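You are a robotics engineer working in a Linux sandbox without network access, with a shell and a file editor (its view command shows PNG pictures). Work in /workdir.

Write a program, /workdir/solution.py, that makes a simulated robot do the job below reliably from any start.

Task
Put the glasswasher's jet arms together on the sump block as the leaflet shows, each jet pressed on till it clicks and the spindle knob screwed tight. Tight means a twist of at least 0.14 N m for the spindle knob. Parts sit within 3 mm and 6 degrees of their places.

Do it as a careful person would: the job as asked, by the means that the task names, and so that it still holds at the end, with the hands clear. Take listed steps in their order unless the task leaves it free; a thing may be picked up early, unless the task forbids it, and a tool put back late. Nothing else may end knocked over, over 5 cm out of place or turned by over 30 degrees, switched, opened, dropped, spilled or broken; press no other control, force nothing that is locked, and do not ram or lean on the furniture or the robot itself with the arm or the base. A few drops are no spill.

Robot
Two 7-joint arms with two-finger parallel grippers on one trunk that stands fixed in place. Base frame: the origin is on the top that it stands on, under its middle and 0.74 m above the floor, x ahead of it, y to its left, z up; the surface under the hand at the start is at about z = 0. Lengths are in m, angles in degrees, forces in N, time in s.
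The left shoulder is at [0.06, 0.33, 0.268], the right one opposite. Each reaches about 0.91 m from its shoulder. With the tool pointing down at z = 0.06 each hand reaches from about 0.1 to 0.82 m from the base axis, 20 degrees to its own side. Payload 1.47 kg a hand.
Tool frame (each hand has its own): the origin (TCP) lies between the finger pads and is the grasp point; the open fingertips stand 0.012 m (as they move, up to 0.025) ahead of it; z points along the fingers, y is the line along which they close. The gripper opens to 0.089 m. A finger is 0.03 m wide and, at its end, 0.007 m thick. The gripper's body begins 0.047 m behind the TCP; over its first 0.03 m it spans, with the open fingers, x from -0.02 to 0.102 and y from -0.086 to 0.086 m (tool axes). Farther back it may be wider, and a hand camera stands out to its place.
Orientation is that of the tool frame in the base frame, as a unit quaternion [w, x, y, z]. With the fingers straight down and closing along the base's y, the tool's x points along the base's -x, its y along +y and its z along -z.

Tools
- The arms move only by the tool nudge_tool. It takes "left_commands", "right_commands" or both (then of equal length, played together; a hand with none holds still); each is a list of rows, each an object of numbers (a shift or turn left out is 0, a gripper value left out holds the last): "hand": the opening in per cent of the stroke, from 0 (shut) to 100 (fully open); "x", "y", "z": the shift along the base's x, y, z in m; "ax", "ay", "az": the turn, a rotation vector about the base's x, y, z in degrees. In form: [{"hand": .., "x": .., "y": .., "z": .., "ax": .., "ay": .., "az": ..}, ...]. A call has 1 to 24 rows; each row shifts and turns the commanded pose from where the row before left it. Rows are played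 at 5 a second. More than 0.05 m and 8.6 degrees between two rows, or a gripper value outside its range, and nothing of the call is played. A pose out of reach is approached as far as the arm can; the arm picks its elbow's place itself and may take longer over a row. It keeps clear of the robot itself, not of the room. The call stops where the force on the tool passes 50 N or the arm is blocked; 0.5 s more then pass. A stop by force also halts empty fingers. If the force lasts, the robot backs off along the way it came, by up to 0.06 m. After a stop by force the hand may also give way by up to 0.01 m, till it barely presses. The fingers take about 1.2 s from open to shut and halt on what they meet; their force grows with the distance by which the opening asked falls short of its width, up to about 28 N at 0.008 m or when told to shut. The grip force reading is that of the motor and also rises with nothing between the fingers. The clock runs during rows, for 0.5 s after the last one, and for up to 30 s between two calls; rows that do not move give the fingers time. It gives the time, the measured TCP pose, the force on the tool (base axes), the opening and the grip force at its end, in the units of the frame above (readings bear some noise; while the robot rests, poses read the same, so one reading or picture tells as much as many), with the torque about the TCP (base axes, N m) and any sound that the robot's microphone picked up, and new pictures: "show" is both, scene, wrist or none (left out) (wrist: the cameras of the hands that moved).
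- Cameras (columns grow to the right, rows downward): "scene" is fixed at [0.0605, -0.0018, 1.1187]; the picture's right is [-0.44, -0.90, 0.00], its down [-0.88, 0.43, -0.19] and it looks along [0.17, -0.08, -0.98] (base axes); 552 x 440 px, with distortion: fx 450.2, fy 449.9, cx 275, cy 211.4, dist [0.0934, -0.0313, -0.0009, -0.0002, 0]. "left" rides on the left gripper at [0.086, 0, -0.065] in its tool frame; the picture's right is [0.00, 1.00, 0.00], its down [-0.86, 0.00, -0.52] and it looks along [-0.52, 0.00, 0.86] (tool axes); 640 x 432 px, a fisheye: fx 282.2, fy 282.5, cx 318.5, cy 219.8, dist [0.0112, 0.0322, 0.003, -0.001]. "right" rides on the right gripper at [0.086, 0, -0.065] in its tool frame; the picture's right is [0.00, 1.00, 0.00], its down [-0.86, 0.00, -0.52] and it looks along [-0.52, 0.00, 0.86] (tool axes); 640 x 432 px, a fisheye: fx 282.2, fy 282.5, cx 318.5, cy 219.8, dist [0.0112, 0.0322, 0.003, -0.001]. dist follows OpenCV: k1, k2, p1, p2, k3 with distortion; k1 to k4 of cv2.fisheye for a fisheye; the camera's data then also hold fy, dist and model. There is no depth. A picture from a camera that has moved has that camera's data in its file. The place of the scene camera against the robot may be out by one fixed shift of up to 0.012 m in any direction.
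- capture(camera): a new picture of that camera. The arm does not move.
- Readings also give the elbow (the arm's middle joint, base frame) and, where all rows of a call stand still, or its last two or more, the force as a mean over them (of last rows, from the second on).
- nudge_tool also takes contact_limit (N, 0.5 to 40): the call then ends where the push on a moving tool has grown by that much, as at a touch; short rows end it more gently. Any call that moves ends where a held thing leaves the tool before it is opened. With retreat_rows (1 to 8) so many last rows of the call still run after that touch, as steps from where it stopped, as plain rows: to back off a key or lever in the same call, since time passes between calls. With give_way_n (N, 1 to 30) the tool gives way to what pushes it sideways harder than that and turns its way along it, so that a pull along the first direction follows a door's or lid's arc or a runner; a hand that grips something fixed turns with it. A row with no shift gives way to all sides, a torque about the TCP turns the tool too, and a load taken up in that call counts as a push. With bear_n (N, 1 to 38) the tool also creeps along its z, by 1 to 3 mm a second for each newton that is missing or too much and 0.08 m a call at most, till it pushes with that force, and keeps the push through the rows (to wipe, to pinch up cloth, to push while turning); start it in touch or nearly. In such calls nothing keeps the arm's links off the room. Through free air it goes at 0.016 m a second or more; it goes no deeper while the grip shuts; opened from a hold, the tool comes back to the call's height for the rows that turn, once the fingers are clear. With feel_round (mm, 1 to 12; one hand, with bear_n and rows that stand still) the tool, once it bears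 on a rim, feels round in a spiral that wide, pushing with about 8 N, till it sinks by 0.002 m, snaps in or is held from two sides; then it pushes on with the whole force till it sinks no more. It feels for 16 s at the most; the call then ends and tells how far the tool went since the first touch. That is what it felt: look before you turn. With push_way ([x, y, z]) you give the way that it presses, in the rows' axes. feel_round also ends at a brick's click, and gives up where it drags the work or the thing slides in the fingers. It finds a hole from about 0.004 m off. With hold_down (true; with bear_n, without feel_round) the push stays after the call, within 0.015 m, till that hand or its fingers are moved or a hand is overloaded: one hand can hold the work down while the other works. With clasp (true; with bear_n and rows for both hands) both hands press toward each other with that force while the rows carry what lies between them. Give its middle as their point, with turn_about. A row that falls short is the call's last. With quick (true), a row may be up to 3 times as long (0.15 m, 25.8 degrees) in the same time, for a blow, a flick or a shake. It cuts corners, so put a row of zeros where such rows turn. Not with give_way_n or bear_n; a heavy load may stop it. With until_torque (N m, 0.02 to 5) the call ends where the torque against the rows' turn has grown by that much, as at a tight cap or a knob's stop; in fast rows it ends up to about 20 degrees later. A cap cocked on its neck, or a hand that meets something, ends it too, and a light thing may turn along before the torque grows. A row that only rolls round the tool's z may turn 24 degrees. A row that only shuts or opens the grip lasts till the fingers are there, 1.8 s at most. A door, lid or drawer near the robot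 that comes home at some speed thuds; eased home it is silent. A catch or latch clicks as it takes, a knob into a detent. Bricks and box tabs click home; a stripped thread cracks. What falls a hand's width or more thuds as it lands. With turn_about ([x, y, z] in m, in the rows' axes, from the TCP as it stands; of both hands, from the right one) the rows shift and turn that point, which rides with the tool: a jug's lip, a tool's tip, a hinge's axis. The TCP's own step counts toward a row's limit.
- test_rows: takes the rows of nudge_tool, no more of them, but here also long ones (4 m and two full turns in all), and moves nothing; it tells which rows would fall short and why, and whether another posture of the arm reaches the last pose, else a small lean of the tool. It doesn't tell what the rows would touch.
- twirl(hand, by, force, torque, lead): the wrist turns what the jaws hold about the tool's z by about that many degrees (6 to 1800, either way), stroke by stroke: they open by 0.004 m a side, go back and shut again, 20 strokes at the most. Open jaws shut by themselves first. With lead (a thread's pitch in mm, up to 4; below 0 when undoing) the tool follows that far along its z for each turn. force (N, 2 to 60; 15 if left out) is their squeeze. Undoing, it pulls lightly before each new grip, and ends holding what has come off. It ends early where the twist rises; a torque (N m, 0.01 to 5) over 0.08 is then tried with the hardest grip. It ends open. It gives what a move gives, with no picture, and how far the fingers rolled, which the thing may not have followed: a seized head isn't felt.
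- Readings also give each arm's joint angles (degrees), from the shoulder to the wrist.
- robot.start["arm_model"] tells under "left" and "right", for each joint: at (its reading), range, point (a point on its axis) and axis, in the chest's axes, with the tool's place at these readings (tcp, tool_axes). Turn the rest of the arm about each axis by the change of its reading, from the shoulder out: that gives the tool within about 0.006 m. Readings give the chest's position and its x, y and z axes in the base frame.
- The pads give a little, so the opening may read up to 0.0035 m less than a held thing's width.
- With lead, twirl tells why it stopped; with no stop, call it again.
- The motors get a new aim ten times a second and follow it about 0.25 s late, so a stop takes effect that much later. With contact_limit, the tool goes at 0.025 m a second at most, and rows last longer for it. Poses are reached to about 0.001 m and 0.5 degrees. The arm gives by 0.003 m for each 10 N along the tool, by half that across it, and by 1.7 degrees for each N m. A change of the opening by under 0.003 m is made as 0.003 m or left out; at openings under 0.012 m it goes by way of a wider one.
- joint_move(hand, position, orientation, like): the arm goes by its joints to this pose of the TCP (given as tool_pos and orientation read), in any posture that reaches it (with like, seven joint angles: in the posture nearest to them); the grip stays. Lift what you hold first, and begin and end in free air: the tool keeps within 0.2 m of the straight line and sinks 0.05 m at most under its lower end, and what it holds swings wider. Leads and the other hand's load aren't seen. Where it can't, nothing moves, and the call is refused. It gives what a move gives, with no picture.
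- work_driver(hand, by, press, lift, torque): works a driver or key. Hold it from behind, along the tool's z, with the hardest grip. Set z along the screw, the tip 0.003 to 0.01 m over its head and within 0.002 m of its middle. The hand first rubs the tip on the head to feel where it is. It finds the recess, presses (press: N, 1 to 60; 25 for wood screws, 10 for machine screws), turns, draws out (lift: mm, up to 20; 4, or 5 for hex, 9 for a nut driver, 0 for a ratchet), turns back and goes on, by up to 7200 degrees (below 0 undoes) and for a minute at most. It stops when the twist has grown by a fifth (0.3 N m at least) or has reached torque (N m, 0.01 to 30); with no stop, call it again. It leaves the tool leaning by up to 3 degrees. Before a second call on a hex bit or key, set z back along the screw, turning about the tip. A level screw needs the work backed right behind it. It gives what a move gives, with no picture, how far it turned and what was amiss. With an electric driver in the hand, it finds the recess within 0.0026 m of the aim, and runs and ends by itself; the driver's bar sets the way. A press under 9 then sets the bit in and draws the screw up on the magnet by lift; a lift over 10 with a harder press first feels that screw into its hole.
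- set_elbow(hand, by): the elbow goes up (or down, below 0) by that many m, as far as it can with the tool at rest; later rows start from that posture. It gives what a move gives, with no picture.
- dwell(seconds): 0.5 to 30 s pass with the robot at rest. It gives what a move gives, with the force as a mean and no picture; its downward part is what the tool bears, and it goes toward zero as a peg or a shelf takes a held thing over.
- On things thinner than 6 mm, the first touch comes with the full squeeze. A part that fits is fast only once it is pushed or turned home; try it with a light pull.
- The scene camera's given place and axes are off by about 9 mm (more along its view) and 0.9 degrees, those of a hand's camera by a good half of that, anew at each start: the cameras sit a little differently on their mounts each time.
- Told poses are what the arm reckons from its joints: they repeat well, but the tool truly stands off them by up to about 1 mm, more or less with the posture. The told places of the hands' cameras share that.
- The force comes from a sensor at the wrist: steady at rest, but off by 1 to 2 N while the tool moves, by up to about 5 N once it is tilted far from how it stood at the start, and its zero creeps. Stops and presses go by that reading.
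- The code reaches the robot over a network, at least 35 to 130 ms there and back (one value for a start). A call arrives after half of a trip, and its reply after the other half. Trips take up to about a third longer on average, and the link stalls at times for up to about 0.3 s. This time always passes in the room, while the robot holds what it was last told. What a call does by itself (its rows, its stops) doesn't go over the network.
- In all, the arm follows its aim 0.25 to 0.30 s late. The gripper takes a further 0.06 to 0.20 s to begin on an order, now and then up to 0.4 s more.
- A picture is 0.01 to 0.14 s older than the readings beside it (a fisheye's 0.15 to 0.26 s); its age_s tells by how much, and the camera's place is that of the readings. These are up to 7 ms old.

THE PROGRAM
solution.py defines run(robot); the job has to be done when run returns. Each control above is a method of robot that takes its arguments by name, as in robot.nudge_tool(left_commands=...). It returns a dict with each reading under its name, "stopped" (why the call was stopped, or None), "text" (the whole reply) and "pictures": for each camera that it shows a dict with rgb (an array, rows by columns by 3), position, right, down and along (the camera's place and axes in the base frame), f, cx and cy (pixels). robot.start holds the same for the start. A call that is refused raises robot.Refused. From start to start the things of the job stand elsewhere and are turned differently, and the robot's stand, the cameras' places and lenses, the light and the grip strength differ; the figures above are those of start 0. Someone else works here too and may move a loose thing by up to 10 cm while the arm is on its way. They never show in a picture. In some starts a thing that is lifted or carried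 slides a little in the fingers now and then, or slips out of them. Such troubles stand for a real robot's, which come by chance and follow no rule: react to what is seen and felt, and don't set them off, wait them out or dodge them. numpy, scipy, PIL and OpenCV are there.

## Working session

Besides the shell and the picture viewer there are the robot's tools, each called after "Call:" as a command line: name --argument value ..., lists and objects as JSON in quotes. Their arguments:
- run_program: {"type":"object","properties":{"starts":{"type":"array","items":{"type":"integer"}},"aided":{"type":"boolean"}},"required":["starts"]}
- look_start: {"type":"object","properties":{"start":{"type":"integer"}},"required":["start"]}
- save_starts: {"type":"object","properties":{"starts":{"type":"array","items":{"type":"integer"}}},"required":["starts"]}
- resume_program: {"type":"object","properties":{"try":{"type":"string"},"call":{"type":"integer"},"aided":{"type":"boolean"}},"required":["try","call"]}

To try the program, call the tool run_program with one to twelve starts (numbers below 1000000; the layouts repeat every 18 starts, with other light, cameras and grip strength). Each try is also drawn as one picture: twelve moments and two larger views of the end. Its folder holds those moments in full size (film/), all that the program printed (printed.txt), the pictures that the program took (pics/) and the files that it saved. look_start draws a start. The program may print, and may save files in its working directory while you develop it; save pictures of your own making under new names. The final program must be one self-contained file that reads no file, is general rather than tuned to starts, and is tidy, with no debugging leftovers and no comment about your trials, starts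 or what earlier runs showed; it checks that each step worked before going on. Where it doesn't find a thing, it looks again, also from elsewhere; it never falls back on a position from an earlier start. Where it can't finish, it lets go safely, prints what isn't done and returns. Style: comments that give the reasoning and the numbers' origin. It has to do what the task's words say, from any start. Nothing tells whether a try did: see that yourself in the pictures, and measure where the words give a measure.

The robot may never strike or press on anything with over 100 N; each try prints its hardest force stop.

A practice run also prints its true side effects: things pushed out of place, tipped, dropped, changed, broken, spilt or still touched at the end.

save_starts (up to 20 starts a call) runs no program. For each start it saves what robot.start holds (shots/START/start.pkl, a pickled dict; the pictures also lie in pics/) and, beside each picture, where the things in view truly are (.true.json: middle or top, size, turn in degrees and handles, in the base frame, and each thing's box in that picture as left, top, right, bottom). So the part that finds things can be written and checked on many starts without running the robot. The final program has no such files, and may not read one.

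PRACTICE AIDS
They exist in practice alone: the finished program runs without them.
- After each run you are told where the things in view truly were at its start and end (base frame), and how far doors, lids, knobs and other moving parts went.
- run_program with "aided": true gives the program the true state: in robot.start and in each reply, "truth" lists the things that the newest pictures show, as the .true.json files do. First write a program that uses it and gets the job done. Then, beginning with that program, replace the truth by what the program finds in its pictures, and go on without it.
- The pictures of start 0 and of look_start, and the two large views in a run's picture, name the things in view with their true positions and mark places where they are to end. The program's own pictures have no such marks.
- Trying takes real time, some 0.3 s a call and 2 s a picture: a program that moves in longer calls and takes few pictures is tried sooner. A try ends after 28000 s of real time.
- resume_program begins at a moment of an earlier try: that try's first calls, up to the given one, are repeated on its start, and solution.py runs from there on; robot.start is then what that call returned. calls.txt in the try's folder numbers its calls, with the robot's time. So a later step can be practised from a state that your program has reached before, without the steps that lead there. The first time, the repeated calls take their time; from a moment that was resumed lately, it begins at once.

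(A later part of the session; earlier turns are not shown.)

```bash
cd /workdir; cat src/e_*.py src/f_*.py
```

```text
# ------------------------------------------------------------------------ what things look like

def turned_edges(profile, bore, eye):
    """The edges of a turned part that show from `eye`, both in the part's own frame."""
    radii, heights = np.array(profile, float).T / 1000
    edges = [arc(radius, z) for radius, z in zip(radii, heights)]
    if bore > 0.003:
        edges += [arc(bore, heights[-1], count=20), arc(bore, heights[0], count=20)]
    for r0, z0, r1, z1 in zip(radii, heights, radii[1:], heights[1:]):
        if z1 > z0:
            # The line of sight grazes a cone's flank this far round from the eye's side.
            cosine = (r0 + (r1 - r0) * (eye[2] - z0) / (z1 - z0)) / max(apart(eye, (0, 0)), 1e-6)
            for side in (-1, 1) if abs(cosine) < 1 else ():
                way = heading(bearing(eye) + side * math.degrees(math.acos(cosine)))
                flank = line(r0 * way + z0 * UP, r1 * way + z1 * UP, 3 + int((z1 - z0) / 0.003))
                edges.append(flank[1:-1])
    edges = join(*edges)
    # An edge is hidden if the way from it to the eye runs through the part.
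    way = edges[:, :1] + np.linspace(0.001, 0.06, 40)[:, None] * unit(eye - edges[:, :1])
    radius, z = np.hypot(way[..., 0], way[..., 1]), way[..., 2]
    solid = ((z > heights[0]) & (z < heights[-1]) & (radius > bore)
             & (radius < np.interp(z, heights, radii) - 1e-4))
    return edges[~solid.any(1)]


def arm_edges(kind):
    """The outline of a jet arm's top face, with its bore and the tops of its nipples."""
    z, (inner, outer) = kind.height, kind.half_widths
    root = math.sqrt(kind.radius ** 2 - inner ** 2)
    bulge = math.degrees(math.acos(inner / kind.radius)) - 8
    edges = [arc(kind.bore, z, count=24)]
    for a in (-1, 1):
        edges.append(arc(kind.radius, z, 90 * a - bulge, 2 * bulge, 8))
        edges.append(line(vec(a * kind.reach, -0.6 * outer, z), vec(a * kind.reach, 0.6 * outer, z), 5))
        edges += [line(vec(a * root, b * inner, z), vec(a * kind.reach, b * outer, z), 24)[1:-1]
                  for b in (-1, 1)]
        edges += [arc(kind.nipple_radius, z + NIPPLE_HEIGHT, count=10) + vec(a * x, 0, 0)
                  for x in kind.nipples]
    return join(*edges)


def nipple_edges(arm, x, view):
    """One nipple and the stretch of the arm's outline next to it."""
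    kind, at = arm.kind, vec(x, 0, 0)
    profile = [(1000 * kind.nipple_radius, 1000 * z) for z in (kind.height, kind.height + NIPPLE_HEIGHT)]
    outline = arm_edges(kind)
    outline = outline[(np.abs(outline[:, 0, 0] - x) < 0.025) & (outline[:, 0, 2] < kind.height + 0.001)]
    return join(outline, turned_edges(profile, 0, arm.local(view.pos) - at) + at)


def block_edges():
    corners = [vec(a * BLOCK_HALF[0], b * BLOCK_HALF[1], BLOCK_TOP)
               for a, b in ((1, 1), (-1, 1), (-1, -1), (1, -1))]
    sides = [line(a, b, 26)[1:-1] for a, b in zip(corners, corners[1:] + corners[:1])]
    return join(*sides, *(arc(radius, BLOCK_TOP) + vec(x, 0, 0) for x, radius in WELLS.values()))


def spindle_edges(block, view):
    """The spindle's thread and the shoulder under it."""
    edges = turned_edges(((6, 124),) + SPINDLE_PROFILE[3:], 0, block.local(view.pos))
    return edges[edges[:, 0, 2] > 0.125]


def edges_of(thing, view):
    eye = thing.local(view.pos)
    if isinstance(thing.kind, Round):
        return turned_edges(thing.kind.profile, thing.kind.bore, eye)
    if isinstance(thing.kind, JetArm):
        return arm_edges(thing.kind)
    return join(block_edges(), turned_edges(SPINDLE_PROFILE, 0, eye))


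def fit_thing(views, thing, spread, search=(), axes=np.eye(3), edges=edges_of):
    """Moves a thing's model till it fits the pictures; gives the thing so moved and the fit's worth,
    which is the share of its edges in sight that were found.

    `spread` holds the expected error of its shift along `axes` (m) and of its turn about them
    (degrees), 0 where it is fixed. `search` lists (index, range, step) to be tried as well.
    """
    spread = np.array(spread, float)
    free = spread > 0
    own = {view: edges(thing, view) for view in views}

    def moved(values):
        change = np.zeros(6)
        change[free] = values
        spin = Rotation.from_rotvec(axes @ change[3:], degrees=True).as_matrix()
        return Thing(thing.kind, thing.pos + axes @ change[:3], spin @ thing.rot)

    def model(view, values):
        return moved(values).carry(own[view])

    values, found, shown = fit_edges(views, model, np.zeros(free.sum()), spread[free])
    if search:
        grids = np.meshgrid(*(np.arange(-span, span + step / 2, step) for _, span, step in search))
        guesses = np.zeros((grids[0].size, 6))
        for (index, _, _), grid in zip(search, grids):
            guesses[:, index] = grid.ravel()
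        rival = fit_edges(views, model, best_guess(views, model, guesses[:, free]), spread[free])
        # Among many guesses one may fit by chance, so it has to be clearly better.
        if rival[1] > found + 0.1 * shown:
            values, found, shown = rival[0], rival[1], max(shown, rival[2])
    return moved(values), found / max(shown, 10)


def ramp(value, low, high):
    return np.clip((value - low) / (high - low), 0, 1)


def colour_maps(view):
    """For each colour, how much each pixel is of it (0 to 1).

    Colours are taken as log ratios to the bench's green in the same picture, which cancels
    exposure and colour cast. Against the bench, grey things come out 0.3 less green than red.
    """
    if view.colours is None:
        logs = np.log(view.rgb + 6)
        ahead = view.pos + view.rot[:, 2] * view.pos[2]
        spots = np.mgrid[-0.25:0.25:0.01, -0.25:0.25:0.01, 0:1].reshape(3, -1).T + ahead * (1, 1, 0)
        samples = view.sample(view.project(spots[view.sees(spots)]), logs)
        greenness = samples[:, 1] - samples[:, 0]
        bench = np.median(samples[greenness > np.percentile(greenness, 85) - 0.12], 0)
        red, green, blue = np.moveaxis(logs - bench, -1, 0)
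        over_red, over_blue = green - red, green - blue
        grey = ramp(-over_red, 0.10, 0.20) * ramp(-over_red, -0.75, -0.55) * ramp(
            -np.abs(over_blue), -0.40, -0.25)
        mat = ramp(-np.abs(over_red), -0.20, -0.12) * ramp(-np.abs(over_blue), -0.22, -0.14)
        lit = (mat * ramp(green, -1.0, -0.75)).astype(np.float32)
        # Black plastic is glossy and mirrors the green, so it is told by being darker than the
        # bench right around it.
        shade = green - cv2.blur(lit * green, (61, 61)) / (cv2.blur(lit, (61, 61)) + 0.02)
        dull = ramp(-np.abs(over_red + 0.1), -0.45, -0.30) * ramp(-np.abs(over_blue), -0.35, -0.22)
        view.colours = {
            "bench": lit,
            "grey": grey,
            "blue": ramp(-over_blue, 0.22, 0.42),
            "red": ramp(-over_red, 0.70, 1.00) * ramp(-over_blue, -0.75, -0.50),
            "yellow": ramp(over_blue, 0.45, 0.75) * ramp(-over_red, 0.20, 0.35),
            "green": ramp(over_blue, 0.18, 0.32) * ramp(over_red, 0.10, 0.25),
            "white": grey * ramp(green, 0.10, 0.30),
            "black": np.maximum(dull * ramp(-shade, 0.40, 0.60), grey * ramp(-shade, 0.15, 0.30))}
    return view.colours


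# ------------------------------------------------------------------------------ finding things

# Plans of the bench cover what the hands can reach, in cells of 3 mm.
CELL = 0.003
PLAN = np.moveaxis(np.mgrid[-0.06:0.84:CELL, -0.99:0.90:CELL], 0, -1)


def plan_of(views, z, colours):
    """The named colours on the level z as seen from above, nearer cameras counting for more."""
    points = np.dstack([PLAN, np.full(PLAN.shape[:2], z)])
    sums, total = np.zeros((len(colours),) + PLAN.shape[:2], np.float32), 1e-6
    for view in views:
        pixels = view.project(points)
        weight = (view.sample(pixels, view.open_pixels()) * view.in_frame(pixels)
                  * (view.pos[2] / np.linalg.norm(points - view.pos, axis=-1)) ** 4)
        total = total + weight
        for layer, colour in zip(sums, colours):
            layer += weight * view.sample(pixels, colour_maps(view)[colour])
    return sums / total


def best_match(layers, pattern, radius, yaws):
    """Lays a pattern on a plan at every place and yaw; gives the best place, yaw and score.

    `pattern(x, y)` lists (layer, region, weight); the score is the weighted mean of the regions.
    """
    cells = int(radius / CELL)
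    x, y = np.mgrid[-cells:cells + 1, -cells:cells + 1] * CELL
    best = (None, None, -1.0)
    for yaw in yaws:
        c, s = heading(yaw)[:2]
        score = sum(weight * cv2.filter2D(layers[layer], -1, (region / region.sum()).astype(np.float32),
                                          borderType=cv2.BORDER_CONSTANT)
                    for layer, region, weight in pattern(c * x + s * y, c * y - s * x))
        cell = np.unravel_index(score.argmax(), score.shape)
        if score[cell] > best[2]:
            best = (vec(PLAN[cell], 0), yaw, float(score[cell]))
    return best


def closest(views, pos, count):
    return sorted(views, key=lambda view: not view.sees(pos[None])[0] or apart(view.pos, pos))[:count]


def fit_block(views, block, span):
    search = ((0, span, 0.002), (1, span, 0.002), (5, 3, 1)) if span else ()
    return fit_thing(closest(views, block.pos, 4), block, (0.003, 0.003, 0, 0, 0, 2), search)


def find_block(views):
    def pattern(x, y):
        out = np.maximum(np.abs(x) - BLOCK_HALF[0], np.abs(y) - BLOCK_HALF[1])
        return [(0, (out < 0) & (out > -0.02), 0.5), (1, (out > 0.004) & (out < 0.025), 0.5)]

    pos, yaw, score = best_match(plan_of(views, BLOCK_TOP, ("grey", "bench")), pattern, 0.16,
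                                 range(0, 180, 3))
    if score < 0.6:
        return None
    # Only its two unlike wells tell the block's ends apart.
    fits = [fit_block(views, standing("block", pos, yaw + half_turn), 0.006) for half_turn in (0, 180)]
    return max(fits, key=lambda fit: fit[1])[0]


def find_leaflet(views):
    """Its front foot: a pale strip with bench before it and on both sides."""
    def pattern(x, y):
        beside = np.abs(y) - LEAFLET_WIDTH / 2
        strip = (x > 0) & (x < 0.03)
        return [(0, strip & (beside < 0), 0.35), (1, (x < 0) & (x > -0.03) & (beside < 0), 0.35),
                (1, strip & (beside > 0) & (beside < 0.03), 0.3)]

    pos, yaw, score = best_match(plan_of(views, 0.002, ("grey", "bench")), pattern, 0.25,
                                 np.arange(-30, 31, 1.5))
    return standing("leaflet", pos, yaw) if score > 0.6 else None


def find_bench(views):
    """The bench top's far end and its two sides, where walls may stand."""
    top = plan_of(views, 0.0, ("bench",))[0] > 0.5
    rows = np.flatnonzero(top.sum(1) * CELL > 0.15)
    columns = np.flatnonzero(top.sum(0) * CELL > 0.15)
    return PLAN[rows[-1], 0, 0], PLAN[0, columns[0], 1], PLAN[0, columns[-1], 1]


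def find_jet_arm(views, kind):
    def pattern(x, y):
        beside = np.abs(y) - np.interp(np.abs(x), (0, kind.reach), kind.half_widths)
        beyond = np.abs(x) - kind.reach
        return [(0, (beside < -0.002) & (beyond < 0), 0.4),
                (1, (beside > 0.003) & (beside < 0.012) & (beyond < 0), 0.3),
                (2, (beside < -0.002) & (beyond > 0) & (beyond < CAP_LENGTH), 0.3)]

    layers = plan_of(views, kind.height - 0.002, ("grey", "bench", kind.colour))
    pos, yaw, score = best_match(layers, pattern, 0.15, range(0, 180, 2))
    if score < 0.62:
        return None
    return fit_thing(closest(views, pos, 3), standing(kind, pos, yaw), (0.003, 0.003, 0, 0, 0, 2),
                     ((0, 0.004, 0.002), (1, 0.004, 0.002), (5, 2, 1)))[0]


def coloured_rims(kind):
    """Points round the stretch of a part that has its colour: of the filter, only the collar."""
    profile = kind.profile[2:] if kind is FILTER else kind.profile
    return join(*(arc(radius / 1000, z / 1000, count=24)[:, 0] for radius, z in profile))


def likeness(view, thing):
    """How well a patch of the part's colour fills just the part's outline; None if out of sight."""
    rims = thing.carry(coloured_rims(thing.kind))
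    if view.sees(rims).mean() < 0.9:
        return None
    pixels = view.project(rims)
    pad = 4 + int(0.006 * view.lens["f"] / np.linalg.norm(thing.pos - view.pos))
    corner = np.maximum(pixels.min(0).astype(int) - pad - 1, 0)
    end = pixels.max(0).astype(int) + pad + 2
    window = np.s_[corner[1]:end[1], corner[0]:end[0]]
    colour, bench = (colour_maps(view)[name][window] for name in (thing.kind.colour, "bench"))

    def filled(outline):
        mask = np.zeros(colour.shape, np.uint8)
        corners = cv2.convexHull(np.round((outline - corner) * 16).astype(np.int32))
        return cv2.fillConvexPoly(mask, corners, 1, cv2.LINE_8, 4)

    inside = filled(pixels)
    away = cv2.distanceTransform(1 - inside, cv2.DIST_L2, 3)
    around = (away > 1.5) & (away <= pad)
    inside = cv2.erode(inside, np.ones((2, 2), np.uint8))
    if thing.kind in (RING, FILTER):
        inside &= 1 - filled(view.project(thing.carry(arc(thing.kind.bore, thing.kind.height)[:, 0])))
    if not inside.any() or not around.any():
        return None
    # The bench around it tells a real part from its drawing in the leaflet.
    return (colour[inside > 0].mean() * max(1 - 2.5 * colour[around].mean(), 0)
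            * ramp(bench[around].mean(), 0.0, 0.35))


def poses_in(view, kind, tilts):
    """How parts of this kind would rest if the patches of their colour were such parts."""
    mask = (colour_maps(view)[kind.colour] * view.open_pixels() > 0.5).astype(np.uint8)
    _, _, boxes, middles = cv2.connectedComponentsWithStats(mask)
    poses = [resting(kind, (0, 0), yaw, tilt) for tilt in tilts
             for yaw in (range(0, 360, 20) if tilt % 180 else (0,))]
    for part, (box, pixel) in product(poses, zip(boxes[1:], middles[1:])):
        way, middle = view.ray(pixel), part.carry(coloured_rims(kind)).mean(0)
        if way[2] < -0.3:
            distance = (middle[2] - view.pos[2]) / way[2]
            size = max(box[2:4]) * distance / view.lens["f"]
            if 1.2 * kind.radius < size < 1.5 * math.hypot(2 * kind.radius, kind.height):
                yield Thing(kind, part.pos + (view.pos + distance * way - middle) * (1, 1, 0), part.rot)


def find_round(views, kind, tilts, taken):
    """Parts of this kind on the bench with their scores, the best first, clear of `taken` things."""
    rated = []
    for part in (part for view in views for part in poses_in(view, kind, tilts)):
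        if any(covers(other, part.middle) for other in taken):
            continue
        scores = [score for view in views if apart(view.pos, part.pos) < 1.8 * view.pos[2]
                  and (score := likeness(view, part)) is not None]
        if scores:
            # Other things hide a part from some sides, so the better half of the views decides.
            rated.append((np.mean(sorted(scores)[len(scores) // 2:]), part))
    found = []
    for score, part in sorted(rated, key=lambda pair: -pair[0]):
        if score > 0.4 and all(apart(part.middle, other.middle) > 1.7 * kind.radius for _, other in found):
            found.append((score, part))
    return found


def patch_outline(view, part):
    """The outline, to a third of a pixel, of the patch of the part's colour that is nearest to it."""
    mask = (colour_maps(view)[part.kind.colour] * view.open_pixels()).astype(np.float32)
    mask = (cv2.resize(mask, None, fx=3, fy=3) > 0.5).astype(np.uint8)
    outlines = [(contour[:, 0] - 1) / 3 for contour in cv2.findContours(
        mask, cv2.RETR_EXTERNAL, cv2.CHAIN_APPROX_NONE)[0] if len(contour) > 150]
    return min(outlines, key=lambda pixels: np.linalg.norm(pixels.mean(0) - view.project(part.middle)),
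               default=None)


def match_outline(view, outline, part):
    """Shifts a part onto an outline; gives how far they still differ (px) and the part so shifted.

    They are compared by how far each reaches in 36 directions. Blur may shrink a patch all round.
    """
    ways = unit(arc(1, 0)[:, 0, :2])
    for _ in range(2):
        pixels = view.project(part.carry(coloured_rims(part.kind)))
        gaps = (outline @ ways.T).max(0) - (pixels @ ways.T).max(0)
        shift = 2 * gaps @ ways / len(ways)
        way = view.ray(view.project(part.middle) + shift)
        middle = view.pos + way * (part.middle[2] - view.pos[2]) / way[2]
        part = Thing(part.kind, part.pos + middle - part.middle, part.rot)
    return np.std(gaps - ways @ shift) + 0.1 * abs(gaps.mean() + 1), part


def socket_sign(view, part):
    """For a jet whose foot would face the camera, 1 if its dark socket shows and -1 if not; else 0."""
    if part.kind not in (BLUE_JET, RED_JET) or unit(part.local(view.pos))[2] > -0.5:
        return 0
    inner, outer = (view.sample(view.project(part.carry(arc(radius, 0)[:, 0]))).mean()
                    for radius in (0.002, 0.006))
    return 1 if inner < 0.8 * outer else -1


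def find_again(view, part):
    """A loose part as a close look shows it, however it rests, or None if it is not there."""
    kind, is_round = part.kind, isinstance(part.kind, Round)
    seen, worth = fit_thing([view], part, (0.003, 0.003, 0, 0, 0, 0 if is_round else 2),
                            ((0, 0.009, 0.001), (1, 0.009, 0.001)))
    outline = patch_outline(view, part) if is_round else None
    if outline is None:
        return seen if worth > 0.4 else None
    # Edges that are found speak for a way of resting, an outline that differs speaks against it.
    rated = [(worth - min(match_outline(view, outline, seen)[0], 1.2) + 0.1, worth, seen)]
    for tilt in (0, *kind.tilts):
        poses = [resting(kind, part.middle, yaw, tilt)
                 for yaw in (range(0, 360, 6) if tilt % 180 else (part.yaw,))]
        misfit, pose = min((match_outline(view, outline, pose) for pose in poses), key=lambda pair: pair[0])
        pose, worth = fit_thing([view], pose, (0.001, 0.001, 0, 0, 0, 0))
        if apart(pose.middle, part.middle) < 0.03:
            rated.append((worth - min(misfit, 1.2), worth, pose))
    _, worth, seen = max(rated, key=lambda entry: entry[0] + 0.3 * socket_sign(view, entry[2]))
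    return seen if worth > 0.4 else None


def find_crescent(view, arm, x):
    """Shifts an arm along itself till a nipple's side, which is always in shade, is where it shows."""
    radius, foot = arm.kind.nipple_radius, vec(x, 0, arm.kind.height)
    facing = bearing(arm.local(view.pos) - foot)
    side = join(*(arc(radius, z, facing - 50, 100, 7) for z in np.linspace(0.001, 0.0045, 4)))
    beside = join(arc(radius + 0.0012, 0, facing - 90, 180, 14),
                  arc(radius - 0.0012, NIPPLE_HEIGHT, facing - 70, 140, 10))
    shifts = np.arange(-0.004, 0.0041, 0.00025)[:, None] * vec(1, 0, 0)
    dark, light = (np.log(view.sample(view.project(arm.carry(foot + shifts[:, None] + edges[:, 0])))
                          + 10).mean((1, 2)) for edges in (side, beside))
    best = (light - dark).argmax()
    # The side is about 0.3 darker; a tenth of that may be no more than grain.
    return Thing(arm.kind, arm.carry(shifts[best]), arm.rot) if light[best] - dark[best] > 0.1 else arm


def covers(thing, pos):
    """Whether a place on the bench is taken up by that thing."""
    x, y, _ = thing.local(pos)
    if isinstance(thing.kind, Round):
        return apart(thing.middle, pos) < thing.kind.radius + apart(thing.middle, thing.pos) + 0.005
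    if isinstance(thing.kind, JetArm):
        return abs(x) < thing.kind.reach + CAP_LENGTH + 0.008 and abs(y) < thing.kind.radius
    if thing.kind == "leaflet":
        return x > 0 and abs(y) < LEAFLET_WIDTH / 2 + 0.005
    return abs(x) < BLOCK_HALF[0] + 0.01 and abs(y) < BLOCK_HALF[1] + 0.01
```

```bash
cd /workdir; cat src/g_*.py src/h_*.py
```

```text
# ------------------------------------------------------------------------------------- hands

class Kinematics:
    """One arm's joints, from the model that the robot gives at the start."""

    def __init__(self, start, side):
        model = start["arm_model"][side]
        axes, origin = np.array(start["chest axes"], float).T, np.array(start["chest position"])
        self.at = np.radians(model["at"])
        # Near the end of the wrist's roll, or with the wrist straight, the arm swings its elbow.
        limits = np.array(model["range"]) + np.outer([4, 4, 4, 3, 4, 4, 18], (1, -1))
        limits[[2, 4]], limits[5, 0] = ((-30, 30), (-100, 100)), 15
        self.low, self.high = np.radians(limits).T
        self.points = np.array(model["point"]) @ axes.T + origin
        self.axes = unit(np.array(model["axis"]) @ axes.T)
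        self.tcp = axes @ model["tcp"] + origin
        self.tool = Rotation.from_matrix(axes @ np.array(model["tool_axes"]).T).as_matrix()
        self.shoulder = self.points[1]

    def forward(self, joints):
        """The tool's place and axes, and each joint's point and axis."""
        rot, shift, points, axes = np.eye(3), np.zeros(3), [], []
        turns = Rotation.from_rotvec(self.axes * (joints - self.at)[:, None]).as_matrix()
        for point, axis, turned in zip(self.points, self.axes, turns):
            points.append(rot @ point + shift)
            axes.append(rot @ axis)
            rot = rot @ turned
            shift = points[-1] - rot @ point
        return rot @ self.tcp + shift, rot @ self.tool, np.array(points), np.array(axes)

    def drift(self, joints):
        """How far the tool is pushed sideways for each mm that a push from below lifts it.

        It is the joints that give. Taken as equal springs they overstate the drift by about half.
        """
        tcp, _, points, axes = self.forward(joints)
        slopes = np.cross(axes, tcp - points)
        give = slopes.T @ slopes[:, 2]
        return 0.65 * vec(give[:2], 0) / give[2]

    def solve(self, pos, rot):
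        """Joint angles for a pose, with the elbow above the arm as its own control likes it."""
        joints = np.radians([0.0, -20, 0, 130, 0, 65, 0])
        swing = bearing(pos - self.shoulder) - bearing(self.forward(joints)[0] - self.shoulder)
        joints[0] = math.radians(wrap(swing)) * np.sign(self.axes[0, 2])
        _, tool, _, axes = self.forward(joints)
        joints[6] = np.clip(Rotation.from_matrix(rot @ tool.T).as_rotvec() @ axes[6], -3, 3)
        ease = vec(1, 1, 0.3, 1, 1, 1, 1)       # the third joint is the one that swings the elbow
        for _ in range(30):
            tcp, tool, points, axes = self.forward(joints)
            miss = np.r_[pos - tcp, 0.2 * Rotation.from_matrix(rot @ tool.T).as_rotvec()]
            if np.linalg.norm(miss) < 2e-4:
                return joints if (joints > self.low).all() and (joints < self.high).all() else None
            slopes = np.vstack([np.cross(axes, tcp - points).T, 0.2 * axes.T]) * ease
            step = ease * (slopes.T @ np.linalg.solve(slopes @ slopes.T + 1e-4 * np.eye(6), miss))
            joints = joints + step * min(1, 0.3 / np.abs(step).max())
        return None


class Hand:
    """An arm with its gripper and camera."""

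    def __init__(self, robot, side):
        self.robot, self.side = robot, side
        self.arm = Kinematics(robot.start, side)
        self.mount = np.zeros(6)
        self.load = None        # what it holds, as a Thing in the tool frame
        self.lean = 0           # the lean with which it took that
        self.heard = ""
        self.note(robot.start)
        self.aim = self.pos, self.rot       # the commanded pose, to which rows are added

    def note(self, reply):
        self.reply = reply
        self.pos = np.array(reply[self.side + "_tool_pos"])
        w, x, y, z = reply[self.side + "_orientation"]
        self.rot = Rotation.from_quat([x, y, z, w]).as_matrix()
        self.width = reply[self.side + "_width"]
        self.force = np.array(reply[self.side + "_contact_force"])
        self.joints = np.radians(reply[self.side + "_joint angles"])
        self.heard += str(reply.get("heard", ""))
        return reply

    def check_grip(self):
        # The pads give, so a held thing reads up to 3.5 mm narrower than it is.
        if self.load and self.width < 2 * self.load.kind.radius - 0.005:
            name, self.load = self.load.kind.name, None
            raise Trouble(f"the {name} is no longer between the fingers")

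    def play(self, rows, **options):
        """Plays rows; tells whether they ran to their end."""
        for first in range(0, len(rows), 24):
            commands = {self.side + "_commands": rows[first:first + 24]}
            reply = self.note(self.robot.nudge_tool(**commands, **options))
            stopped = reply["stopped"] or "out of reach" in reply["text"]
            if stopped or "bear_n" in options:
                self.aim = self.pos, self.rot
            self.check_grip()
            if stopped:
                return False
        return True

    def rows(self, *poses, step=0.04):
        """Rows in straight lines through the poses, within the limits of 0.05 m and 8.6 degrees."""
        rows, here = [], self.aim
        for pos, rot in poses:
            shift = pos - here[0]
            spin = Rotation.from_matrix(rot @ here[1].T).as_rotvec(degrees=True)
            count = math.ceil(max(np.linalg.norm(shift) / step, np.linalg.norm(spin) / 8, 1e-6))
            rows += [dict(zip(("x", "y", "z", "ax", "ay", "az"),
                              (vec(shift, spin) / count).tolist()))] * count
            here = pos, rot
        return rows

    def reaches(self, *poses):
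        """Whether the robot itself would follow straight lines through the poses."""
        rows = self.rows(*poses, step=0.3)[:24]
        return "fall short" not in self.robot.test_rows(**{self.side + "_commands": rows})["text"]

    def try_move(self, pos, rot=None, step=0.04, **options):
        pose = pos, self.aim[1] if rot is None else rot
        rows = self.rows(pose, step=step)
        self.aim = pose
        return self.play(rows, **options)

    def move(self, pos, rot=None):
        if not self.try_move(pos, rot) and np.linalg.norm(self.pos - pos) > 0.003:
            raise Trouble(f"the {self.side} hand was held up on its way")

    def lower(self, depth, force, step=0.04):
        """Goes straight down by `depth`, or till it meets that force."""
        return self.try_move(self.aim[0] - depth * UP, step=step, contact_limit=force)

    def press_home(self, depth, force):
        """Goes down by up to `depth` and presses till something snaps, or with that force.

        Gives whether it snapped, and how far under its first height it ended.
        """
        self.play([{}])
        top, idle, self.heard = self.pos[2], self.force[2], ""
        self.lower(depth, 3, step=0.0015)
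        # Left to itself the arm would drift outward as it gives and drag the work along. So it
        # goes in steps of 3 mm, about 4 N each, and aims as far inward as it is made to drift.
        start, drift = self.aim[0], self.arm.drift(self.joints)
        for push in np.arange(0.003, 0.04, 0.003):
            aim = start - push * UP
            if ("snap" in self.heard or self.force[2] - idle > force or top - self.pos[2] > depth + 0.005
                    or not self.try_move(aim - drift * (self.pos[2] - aim[2] - 0.001))):
                break
        # The arm is wound up like a spring, and would jump down if the fingers opened now.
        bottom = self.pos[2]
        self.try_move(vec(start[:2], bottom + 0.002))
        return "snap" in self.heard, top - bottom

    def twirl(self, torque, lead):
        """Screws on what it holds for up to a minute; tells whether that torque was reached."""
        reply = self.note(self.robot.twirl(hand=self.side, by=1800, force=20, torque=torque, lead=lead))
        self.aim, self.load = (self.pos, self.rot), None
        return "torque asked" in str(reply["stopped"])

    def set_opening(self, width):
        self.play([{"hand": float(np.clip(100 * width / STROKE, 0, 100))}])

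    def swing(self, joints):
        """Goes to a posture by the joints; tells whether it got there."""
        pos, rot = self.arm.forward(joints)[:2]
        x, y, z, w = Rotation.from_matrix(rot).as_quat().tolist()
        try:
            stopped = self.note(self.robot.joint_move(
                hand=self.side, position=pos.tolist(), orientation=[w, x, y, z],
                like=np.degrees(joints).tolist()))["stopped"]
        except self.robot.Refused:
            return False
        self.aim = (self.pos, self.rot) if stopped else (pos, rot)
        self.check_grip()
        return not stopped

    def look(self):
        # A still row first, since the fisheye's picture is up to 0.26 s old.
        self.play([{}])
        picture = self.robot.capture(camera=self.side)["pictures"][self.side]
        return View(picture, self.pos, self.rot, self.width, self.mount)

    def held(self):
        """Its load in the base frame."""
        return Thing(self.load.kind, self.pos + self.rot @ self.load.pos, self.rot @ self.load.rot)

    def hold(self, thing):
        self.load = thing.seen_from(self.pos, self.rot)


# ---------------------------------------------------------------------------- keeping clear
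# What is in the way is kept as balls, rows of (x, y, z, radius); most are bare points.

def balls(points, radius=0.0):
    points = np.reshape(points, (-1, 3))
    return np.c_[points, np.full(len(points), radius)]


def surface(thing):
    """Points on a thing, close enough together that no finger gets between them."""
    kind = thing.kind
    if isinstance(kind, Round):
        radii, heights = np.array(kind.profile, float).T / 1000
        levels = np.union1d(heights, np.arange(0, kind.height, 0.012))
        edges = join(*(arc(np.interp(z, heights, radii), z, count=24) for z in levels))
    elif isinstance(kind, JetArm):
        tip = vec(kind.reach + CAP_LENGTH, kind.half_widths[1], kind.height)
        edges = join(arm_edges(kind), *(line(tip * (a, -1, 1), tip * (a, 1, 1), 5) for a in (-1, 1)))
    elif kind == "block":
        edges = join(block_edges(), block_edges() * (1.06, 1.11, 0.15), arc(0.021, BOSS_TOP),
                     *(arc(0.006, z, count=8) for z in np.arange(SPINDLE_TOP, BOSS_TOP, -0.01)))
    else:
        half = vec(0, LEAFLET_WIDTH / 2, 0)
        slope = np.linspace(vec(0, 0, 0.004), vec(LEAFLET_DEPTH, 0, LEAFLET_HEIGHT), 40)
        edges = join(*(line(at - half, at + half, 36) for at in slope))
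    return balls(thing.carry(edges[:, 0]))


def fixtures(hands, bench):
    """The walls at the bench's edges, the camera mast and the arms' own bases."""
    far, right, left = bench
    corners = [vec(-0.1, right, 0), vec(far, right, 0), vec(far, left, 0), vec(-0.1, left, 0)]
    found = [balls(line(a + z * UP, b + z * UP, int(apart(a, b) / 0.025))[:, 0])
             for a, b in zip(corners, corners[1:]) for z in np.arange(0.02, 0.7, 0.04)]
    # The mast is 5 cm in radius at its foot. The robot's own control keeps 75 mm from a base's axis.
    found.append(balls(arc(0.05, 0.05, count=60)[:, 0]))
    for pos, radius, height in [(np.zeros(3), 0.035, 0.8)] + [
            (hand.arm.shoulder * (1, 1, 0), 0.073, 0.3) for hand in hands]:
        found.append(balls(pos + np.arange(0, height, 0.015)[:, None] * UP, radius))
    return np.vstack(found)


def load_box(load):
    points = surface(load)[:, :3]
    low, high = points.min(0), points.max(0)
    return [(low[0], high[0], low[1], high[1], high[2])]


def clearance(obstacles, pos, rot, boxes):
    """The least distance between boxes in the tool frame and the obstacles, up to 5 cm."""
    local = (obstacles[:, :3] - pos) @ rot
    # Even at travel height the gripper ends 0.45 m up; what is higher only matters to the arm.
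    near = (np.abs(local[:, :2]) < 0.25).all(1) & (obstacles[:, 2] < 0.45)
    x, y, z = local[near].T[:, :, None]
    x0, x1, y0, y1, front = np.transpose(boxes)
    gaps = np.maximum([np.maximum(x0 - x, x - x1), np.maximum(y0 - y, y - y1), z - front], 0)
    return (np.linalg.norm(gaps, axis=0) - obstacles[near, 3:]).min(initial=0.05)


def links(arm, joints):
    """Balls along an arm from its elbow to its wrist; its tubes and joints are 0.11 m thick."""
    points = arm.forward(joints)[2]
    return balls([np.linspace(points[a], points[b], 6) for a, b in ((3, 5), (5, 6))], 0.055)


def arm_clearance(obstacles, arm, joints):
    own = links(arm, joints)
    underside = (own[:, 2] - own[:, 3]).min()
    # The arm is bound to stand close to its own base, and keeps clear of that by itself.
    high = obstacles[(obstacles[:, 2] + obstacles[:, 3] > underside - 0.05)
                     & (np.hypot(*(obstacles[:, :2] - arm.shoulder[:2]).T) > 0.01)]
    gaps = np.linalg.norm(high[:, None, :3] - own[:, :3], axis=-1) - high[:, 3:] - own[:, 3]
    return gaps.min(initial=underside)


def parking(hand, walls=None):
    """Joints that fold an arm away, as far to its own side as the walls allow, if they are known."""
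    for swing in (10,) if walls is None else (65, 50, 35, 20, 10):
        yaw = swing if hand.side == "left" else -swing
        pos, rot = vec(hand.arm.shoulder[:2], 0.33) + 0.27 * heading(yaw), pointing_down(yaw + 180)
        if swing == 10 or clearance(walls, pos, rot, gripper_boxes(STROKE)) > 0.03:
            return hand.arm.solve(pos, rot)


def resting_arm(arm, joints):
    """An arm as an obstacle to the other one, with its gripper and camera."""
    pos, rot, points, axes = arm.forward(joints)
    gripper = [pos + rot @ vec(x, 0, z) for x, z in ((0, -0.02), (0, -0.1), (0.06, -0.08))]
    # The shoulder's and the elbow's motors stand out sideways from the upper arm.
    upper = [np.linspace(arm.shoulder, points[3], 7) + side * axes[1] for side in (-0.06, 0, 0.06)]
    return np.vstack([balls(upper, 0.058), links(arm, joints), balls(gripper, 0.075)])


def lowest(pos, rot, boxes):
    """The height of the boxes' lowest corner."""
    x0, x1, y0, y1, front = np.transpose(boxes)
    corners = np.array([(x, y, front) for x in (x0, x1) for y in (y0, y1)])
    return pos[2] + np.einsum("i,cib->cb", rot[2], corners).min()


# A swing by the joints may sink 5 cm; from this height it still clears the spindle with the
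# longest load. The lower ones are for the edge of an arm's reach.
TRAVEL_HEIGHTS = (0.29, 0.25, 0.22)


def way_out(rot):
    """How a hand draws back for each metre that it rises: along its own axis, if that is steep."""
    back = -rot[:, 2]
    return vec(back[:2] / max(back[2], 2 * math.hypot(*back[:2])), 1)


@dataclass
class Approach:
    """A way for a hand to come down to a pose in a straight line."""
    hand: Hand
    pos: np.ndarray
    rot: np.ndarray
    posture: np.ndarray     # the joints at travel height
    opening: float

    def back(self, rise):
        """The place on the way in that lies so much higher."""
        return self.pos + rise * way_out(self.rot)


def posture_over(arm, pos, rot):
    """The joints that hold the tool at travel height, drawn back from a pose."""
    for height in TRAVEL_HEIGHTS:
        joints = arm.solve(pos + (height - pos[2]) * way_out(rot), rot)
        if joints is not None:
            return joints
    return None


def approaches(hand, poses, opening, obstacles, least=0.002):
    """The poses that a hand can come down to with this opening, the best first.

    `poses` are (place, axes, penalty); a penalty of 1 weighs as much as 1 mm less room.
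    """
    rated, boxes = [], gripper_boxes(opening)
    for pos, rot, penalty in poses:
        # The wrist is in the middle of its range when the camera looks back at the shoulder.
        roll = abs(wrap(yaw_of(rot) - bearing(hand.arm.shoulder - pos)))
        if roll < 165 and apart(pos, hand.arm.shoulder) < 0.85 and lowest(pos, rot, boxes[10:]) > 0.008:
            room = clearance(obstacles, pos, rot, boxes)
            if room >= least:
                rated.append((penalty + roll / 60 - 1000 * min(room, 0.012), pos, rot))
    for _, pos, rot in sorted(rated, key=lambda entry: entry[0]):
        joints = hand.arm.solve(pos, rot)
        way = Approach(hand, pos, rot, None if joints is None else posture_over(hand.arm, pos, rot), opening)
        if (way.posture is not None
                and min(arm_clearance(obstacles, hand.arm, at) for at in (joints, way.posture)) > 0.005
                and min(clearance(obstacles, way.back(rise), rot, boxes)
                        for rise in np.arange(0.03, 0.2, 0.03)) >= least):
            yield way


def grip_pose(part, yaw, lean=0.0):
    """Where the tool has to stand to hold a part by its sides."""
    kind, rot, slant = part.kind, pointing_down(yaw, lean), abs(math.sin(math.radians(lean)))
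    tips = rot[:, 2] * tip_lead(2 * kind.radius)
    if part.fallen:
        # Its foot has to stand out past the fingers, so that it can be set down on it.
        along = 0.012 + math.sin(math.radians(part.tilt)) * max(0.0045, kind.height - 0.024)
        return vec(part.pos[:2], 0.0015 + 0.0165 * slant) + along * heading(part.yaw) - tips, rot
    # A leaning finger comes down on one corner, so the part is taken nearer to that corner.
    offset = 0.014 * np.clip(lean / 35, -1, 1)
    return part.pos + (kind.grip + (0.0165 - abs(offset)) * slant) * UP - offset * rot[:, 0] - tips, rot


def landing_pose(load, pos, yaw, lean):
    """Where the tool has to stand for its load to touch the bench with its foot over a place."""
    rot = pointing_down(yaw, lean)
    drop = min(load.pos @ rot[2], (surface(load)[:, :3] @ rot[2]).min(),
               lowest(np.zeros(3), rot, gripper_boxes(2 * load.kind.radius)[:10]) - 0.001)
    return vec((pos - rot @ load.pos)[:2], -drop), rot


def tool_pose(load, pos, yaw, tilt=np.eye(3)):
    """Where the tool has to stand for its load to stand at a place, upright or so tilted."""
    rot = tilt @ turn("z", yaw) @ load.rot.T
    return pos - rot @ load.pos, rot


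def under_fingertips(kind, lean):
    """A part as it stands to a hand that presses on its top with shut fingers and this lean."""
    rot = pointing_down(0, lean)
    # Leaning fingers press with their lower corner; off the part's axis that would make it jam.
    contact = rot @ vec(0.014 * np.sign(lean), 0, tip_lead(0))
    return standing(kind, (0, 0, 0)).seen_from(kind.height * UP - contact, rot)


def load_of(kind, lean):
    """How a part will sit in a hand that takes it with this lean."""
    part = standing(kind, (0, 0, 0))
    return part.seen_from(*grip_pose(part, 0, lean))
```

```bash
cd /workdir; cat src/i_*.py
```

```text
# ----------------------------------------------------------------------- the leaflet's steps

@dataclass(frozen=True, eq=False)
class Step:
    """One part to be fitted, `x` along the thing that takes it and with its foot on `level`."""
    kind: object
    x: float
    level: float
    yaw: float = 0.0        # against the block
    arm: "Step" = None      # for a jet, the step that mounts its arm

    @property
    def entry(self):
        """The height at which its foot first meets what takes it."""
        if self.arm:
            return self.level + NIPPLE_HEIGHT
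        return BLOCK_TOP if self.kind in WELLS else SPINDLE_TOP

    @property
    def release(self):
        """The height of its foot when it is let go.

        Below 0.088 the gripper's body would land on the spindle, so from there a part slides down.
        Under a jet, its arm rocks over the rim of the part below, 15 mm from the spindle.
        """
        if self.arm:
            return self.level - (abs(self.x) - 0.015) * math.tan(math.radians(self.arm.kind.play))
        return self.level if self.x else max(self.level, 0.088)


def jet_steps(kind, arm):
    return [Step(kind, side * x, arm.level + arm.kind.height, arm=arm)
            for x in arm.kind.nipples for side in (1, -1)]


# Each level on the spindle is the one below plus the height of the part on it.
WASH = Step(WASH_ARM, 0, 0.075)
RINSE = Step(RINSE_ARM, 0, 0.117, yaw=90)
STEPS = [Step(PIPE, WELLS[PIPE][0], WELL_FLOOR), Step(FILTER, WELLS[FILTER][0], WELL_FLOOR),
         Step(RING, 0, BOSS_TOP), WASH, *jet_steps(BLUE_JET, WASH), Step(SPACER, 0, 0.095),
         RINSE, *jet_steps(RED_JET, RINSE), Step(RING, 0, 0.131), Step(KNOB, 0, SHOULDER_TOP)]

# A lean lets a hand reach nearer to its shoulder or farther from it. At 33 and -60 degrees its
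# body all but touches the bench. Parts are only fitted with a slight one, and the knob with none.
LEANS = (0, 8, -8, 15, -15, 22, -22, 28, 33, -45, -55)
FITTING_LEANS = LEANS[:5]
STEEPEST = -60


def strain(hand, pos, lean=0):
    """How awkward a place is for a hand, which is at its best upright and 0.4 m from its shoulder."""
    reach = np.linalg.norm((pos - hand.arm.shoulder)[..., :2], axis=-1)
    return np.maximum(np.abs(reach - 0.4), 0.1) + abs(lean) / 30


class Scene:
    """What is known of the bench, and the ways in which the hands can work on it."""

    def __init__(self, hands):
        self.hands = hands
        self.block = self.leaflet = self.fixed = None
        self.parked = {hand: parking(hand) for hand in hands}
        self.loose = []
        self.done = []          # the steps whose parts are on the block
        self.clicked = []       # those of them whose jets have clicked
        self.barred = set()     # (step, hand, lean) that the robot refused
        self.turned = {WASH: 0.0, RINSE: 0.0}       # how far each arm has turned off its place

    def seat(self, step):
        """A step's part as it sits once it is fitted."""
        base = self.seat(step.arm) if step.arm else self.block
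        return standing(step.kind, vec(base.carry(vec(step.x, 0, 0))[:2], step.level),
                        base.yaw + step.yaw + self.turned.get(step, 0))

    def tilt(self, step):
        """How a part has to be tilted to go on straight: a jet, like its arm under the push."""
        play = math.copysign(step.arm.kind.play, step.x) if step.arm else 0
        return Rotation.from_rotvec(play * self.seat(step).rot[:, 1], degrees=True).as_matrix()

    def fitted(self, but=None):
        return [self.seat(step) for step in self.done if step is not but]

    def spindle(self):
        return standing(SPINDLE, self.block.pos)

    def needed(self, kind):
        return kind.count - sum(step.kind is kind for step in self.done)

    def missing(self):
        return [kind for kind in (WASH_ARM, RINSE_ARM) + ROUND_KINDS
                if len(self.parts(kind)) < self.needed(kind)]

    def parts(self, kind):
        return [part for part in self.loose if part.kind is kind]

    def other(self, hand):
        return self.hands[hand is self.hands[0]]

    def obstacles(self, hand, part=None, step=None):
        """All that is in a hand's way, but for that loose part and the part of that step."""
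        things = [self.block] + [thing for thing in self.loose if thing is not part]
        idle = self.other(hand)
        return np.vstack([self.fixed, resting_arm(idle.arm, self.parked[idle])]
                         + [surface(thing) for thing in things + self.fitted(step)])

    def find_all(self, views):
        """Takes in a round of pictures; tells whether they show the block and the leaflet."""
        views = [view.past(self.fitted()) for view in views]
        # Close looks and touch have told the block's place better than these pictures can.
        stays = self.block and fit_block(views, self.block, 0)[1] > 0.3
        block, leaflet = self.block if stays else find_block(views), self.leaflet or find_leaflet(views)
        if not block or not leaflet:
            return False
        self.block, self.leaflet = block, leaflet
        self.fixed = np.vstack([fixtures(self.hands, find_bench(views)), surface(leaflet)])
        self.parked = {hand: parking(hand, self.fixed) for hand in self.hands}
        self.find_loose([view.past([block] + self.fitted()) for view in views])
        return True

    def find_loose(self, views):
        arms = [find_jet_arm(views, kind) for kind in (WASH_ARM, RINSE_ARM) if self.needed(kind)]
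        self.loose = [arm for arm in arms if arm]
        taken = [thing for thing in (self.block, self.leaflet, *self.loose) if thing]
        for fallen in (False, True):
            rated = [pair for kind in ROUND_KINDS if kind in self.missing()
                     for pair in find_round(views, kind, kind.tilts if fallen else (0,), taken)]
            # The pipe and the knob are both black, so the best matches of all kinds choose first.
            for _, part in sorted(rated, key=lambda pair: -pair[0]):
                if part.kind in self.missing() and not any(covers(other, part.middle) for other in self.loose):
                    self.loose.append(part)

    def ways_to_pick(self, part, hand, lean, also=(), turns=(180, 0)):
        """For an arm or a fallen part, `turns` are the hand's possible yaws against its own."""
        obstacles = np.vstack([self.obstacles(hand, part), *also])
        any_yaw = isinstance(part.kind, Round) and not part.fallen
        yaws = range(0, 360, 10) if any_yaw else np.add(part.yaw, turns)
        poses = [(*grip_pose(part, yaw, lean), 0) for yaw in yaws]
        # A part is found to within a millimetre, so a tight spot may be entered with 3 mm a side.
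        for gap in (0.006, 0.003):
            yield from approaches(hand, poses, 2 * (part.kind.radius + gap), obstacles)
        # The pads are wide enough to take it even if they stop 7 mm short.
        poses = [(pos - 0.007 * heading(yaw_of(rot)), rot, 0) for pos, rot, _ in poses if any_yaw]
        yield from approaches(hand, poses, 2 * (part.kind.radius + 0.003), obstacles)

    # A plan is a part, the ways to pick it, and the lean at which to set it down again, if at all.

    def plans_to_right(self, part):
        """A fallen part is taken with its top toward the camera and set down with the camera high.

        That turns it by up to 75 degrees, and from there it rocks onto its foot by itself. One that
        has fallen beyond its side is first laid on its side.
        """
        by = part.tilt - 90 if part.tilt > 100 else 90
        # The raised corner of a leaning finger has to stay under the part's axis.
        for lean, hand in product((15, 8) if part.kind.radius > 0.01 else (8, 0), self.hands):
            yield part, self.ways_to_pick(part, hand, lean, turns=(180,)), max(lean - by, STEEPEST)

    def plans_to_shift(self, part):
        for lean in LEANS[:3] if part.fallen else LEANS:
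            for hand in sorted(self.hands, key=lambda hand: strain(hand, part.pos)):
                yield part, self.ways_to_pick(part, hand, lean), lean

    def plans_to_fetch(self, step, holds):
        """Taking a part so that it can be fitted comes first, then what would make that possible."""
        parts, seat = self.parts(step.kind), self.seat(step)
        choices = [(part, hand, lean) for part in parts if not part.fallen for hand, lean in holds]
        choices.sort(key=lambda choice: strain(choice[1], choice[0].pos, choice[2]) + strain(choice[1], seat.pos))
        return chain(((choice[0], self.ways_to_pick(*choice), None) for choice in choices),
                     *(self.plans_to_right(part) for part in parts if part.fallen),
                     *map(self.plans_to_shift, parts))

    def ways_to_seat(self, step, hand, load):
        seat = self.seat(step)
        foot, poses = vec(seat.pos[:2], step.release), []
        for turned in (0, 180) if isinstance(step.kind, JetArm) else range(0, 360, 10):
            # A jet is best held with the fingers on either side of its arm, away from the others.
            penalty = abs(wrap(turned, 180)) / 10 if step.arm else 0
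            poses.append((*tool_pose(load, foot, seat.yaw + turned, self.tilt(step)), penalty))
        return approaches(hand, poses, 2 * step.kind.radius + 0.011,
                          self.obstacles(hand, step=step.arm))

    def holds_for(self, step):
        """The hands and leans with which a step's part could be fitted."""
        for leans in ([0],) if step.kind is KNOB else (FITTING_LEANS, LEANS[:7]):
            holds = [(hand, lean) for lean in leans for hand in self.hands
                     if (step, hand, lean) not in self.barred
                     and any(self.ways_to_seat(step, hand, load_of(step.kind, lean)))]
            if holds:
                break
        return holds

    def ways_to_tamp(self, step):
        """Ways down onto a jet's top. Flat fingertips keep it straight, so lean counts the most."""
        hands = sorted(self.hands, key=lambda hand: strain(hand, self.seat(step).pos))
        for lean, hand in product(LEANS[:7], hands):
            yield from self.ways_to_seat(step, hand, under_fingertips(step.kind, lean))

    def ways_to_straddle(self, step):
        """Ways down with a finger on either side of a mounted arm's end, where it ought to be."""
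        kind, hub, yaw = step.kind, self.seat(step).pos, self.block.yaw + step.yaw
        along = kind.reach - 0.03
        off = along * math.radians(abs(self.turned[step]))
        opening = min(kind.width_at(along) + 2 * (off + 0.01), STROKE)
        ends = [standing(kind, hub + along * heading(way), way) for way in (yaw, yaw + 180)]
        for hand, end, lean in sorted(product(self.hands, ends, FITTING_LEANS),
                                      key=lambda entry: strain(entry[0], entry[1].pos, entry[2])):
            # With the camera facing the hub, the picture shows the whole arm and the block.
            poses = [(*grip_pose(end, end.yaw + 180, lean), 0), (*grip_pose(end, end.yaw, lean), 5)]
            yield from approaches(hand, poses, opening, self.obstacles(hand, step=step))

    def ways_to_set_down(self, hand, lean, holds):
        """Ways to free places where the load can be righted or taken with one of the `holds`."""
        load, kind, obstacles = hand.load, hand.load.kind, self.obstacles(hand)
        low = obstacles[obstacles[:, 2] < 0.2]
        places = np.mgrid[0.12:0.6:0.03, -0.6:0.6:0.03, 0:1].reshape(3, -1).T
        room = np.array([(np.hypot(*(low[:, :2] - place[:2]).T) - low[:, 3]).min() for place in places])
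        # The jet arms will sweep 0.14 m round the spindle; a hand needs 5 cm more to come down.
        room = np.minimum(room, np.linalg.norm(places - self.block.pos, axis=1) - 0.15)
        effort = strain(hand, places) + np.min([strain(taker, places, lean) for taker, lean in holds], 0)
        for index in np.argsort(0.2 * effort - np.minimum(room, 0.08))[:60]:
            place = places[index]
            if room[index] < kind.radius + 0.015 or covers(self.leaflet, place):
                continue
            poses = [(*landing_pose(load, place, yaw, lean), 0) for yaw in range(0, 360, 15)]
            for way in approaches(hand, poses, 2 * kind.radius + 0.011, obstacles, 0.006):
                part = settled(Thing(kind, place, way.rot @ load.rot))
                onward = ((ways for _, ways, _ in self.plans_to_right(part)) if part.fallen
                          else (self.ways_to_pick(part, *hold) for hold in holds))
                if clearance(obstacles, way.pos, way.rot, load_box(load)) > 0.02 and any(map(any, onward)):
                    yield way
                    break

    def in_the_way(self, step):
        """Loose parts that no hand could come down on once this step's arm is on the spindle."""
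        seat = self.seat(step)
        # The arm turns a few degrees as it is worked on, and its jets stand on top of it.
        arm = [surface(standing(step.kind, seat.pos + rise * UP, seat.yaw + turned))
               for turned in (-8, 0, 8) for rise in (0, 0.012)]
        return [part for part in self.loose if part.kind is not step.kind
                and apart(part.pos, seat.pos) < 0.25
                and not any(any(self.ways_to_pick(part, hand, lean, arm))
                            for lean in LEANS[:3] for hand in self.hands)]
```

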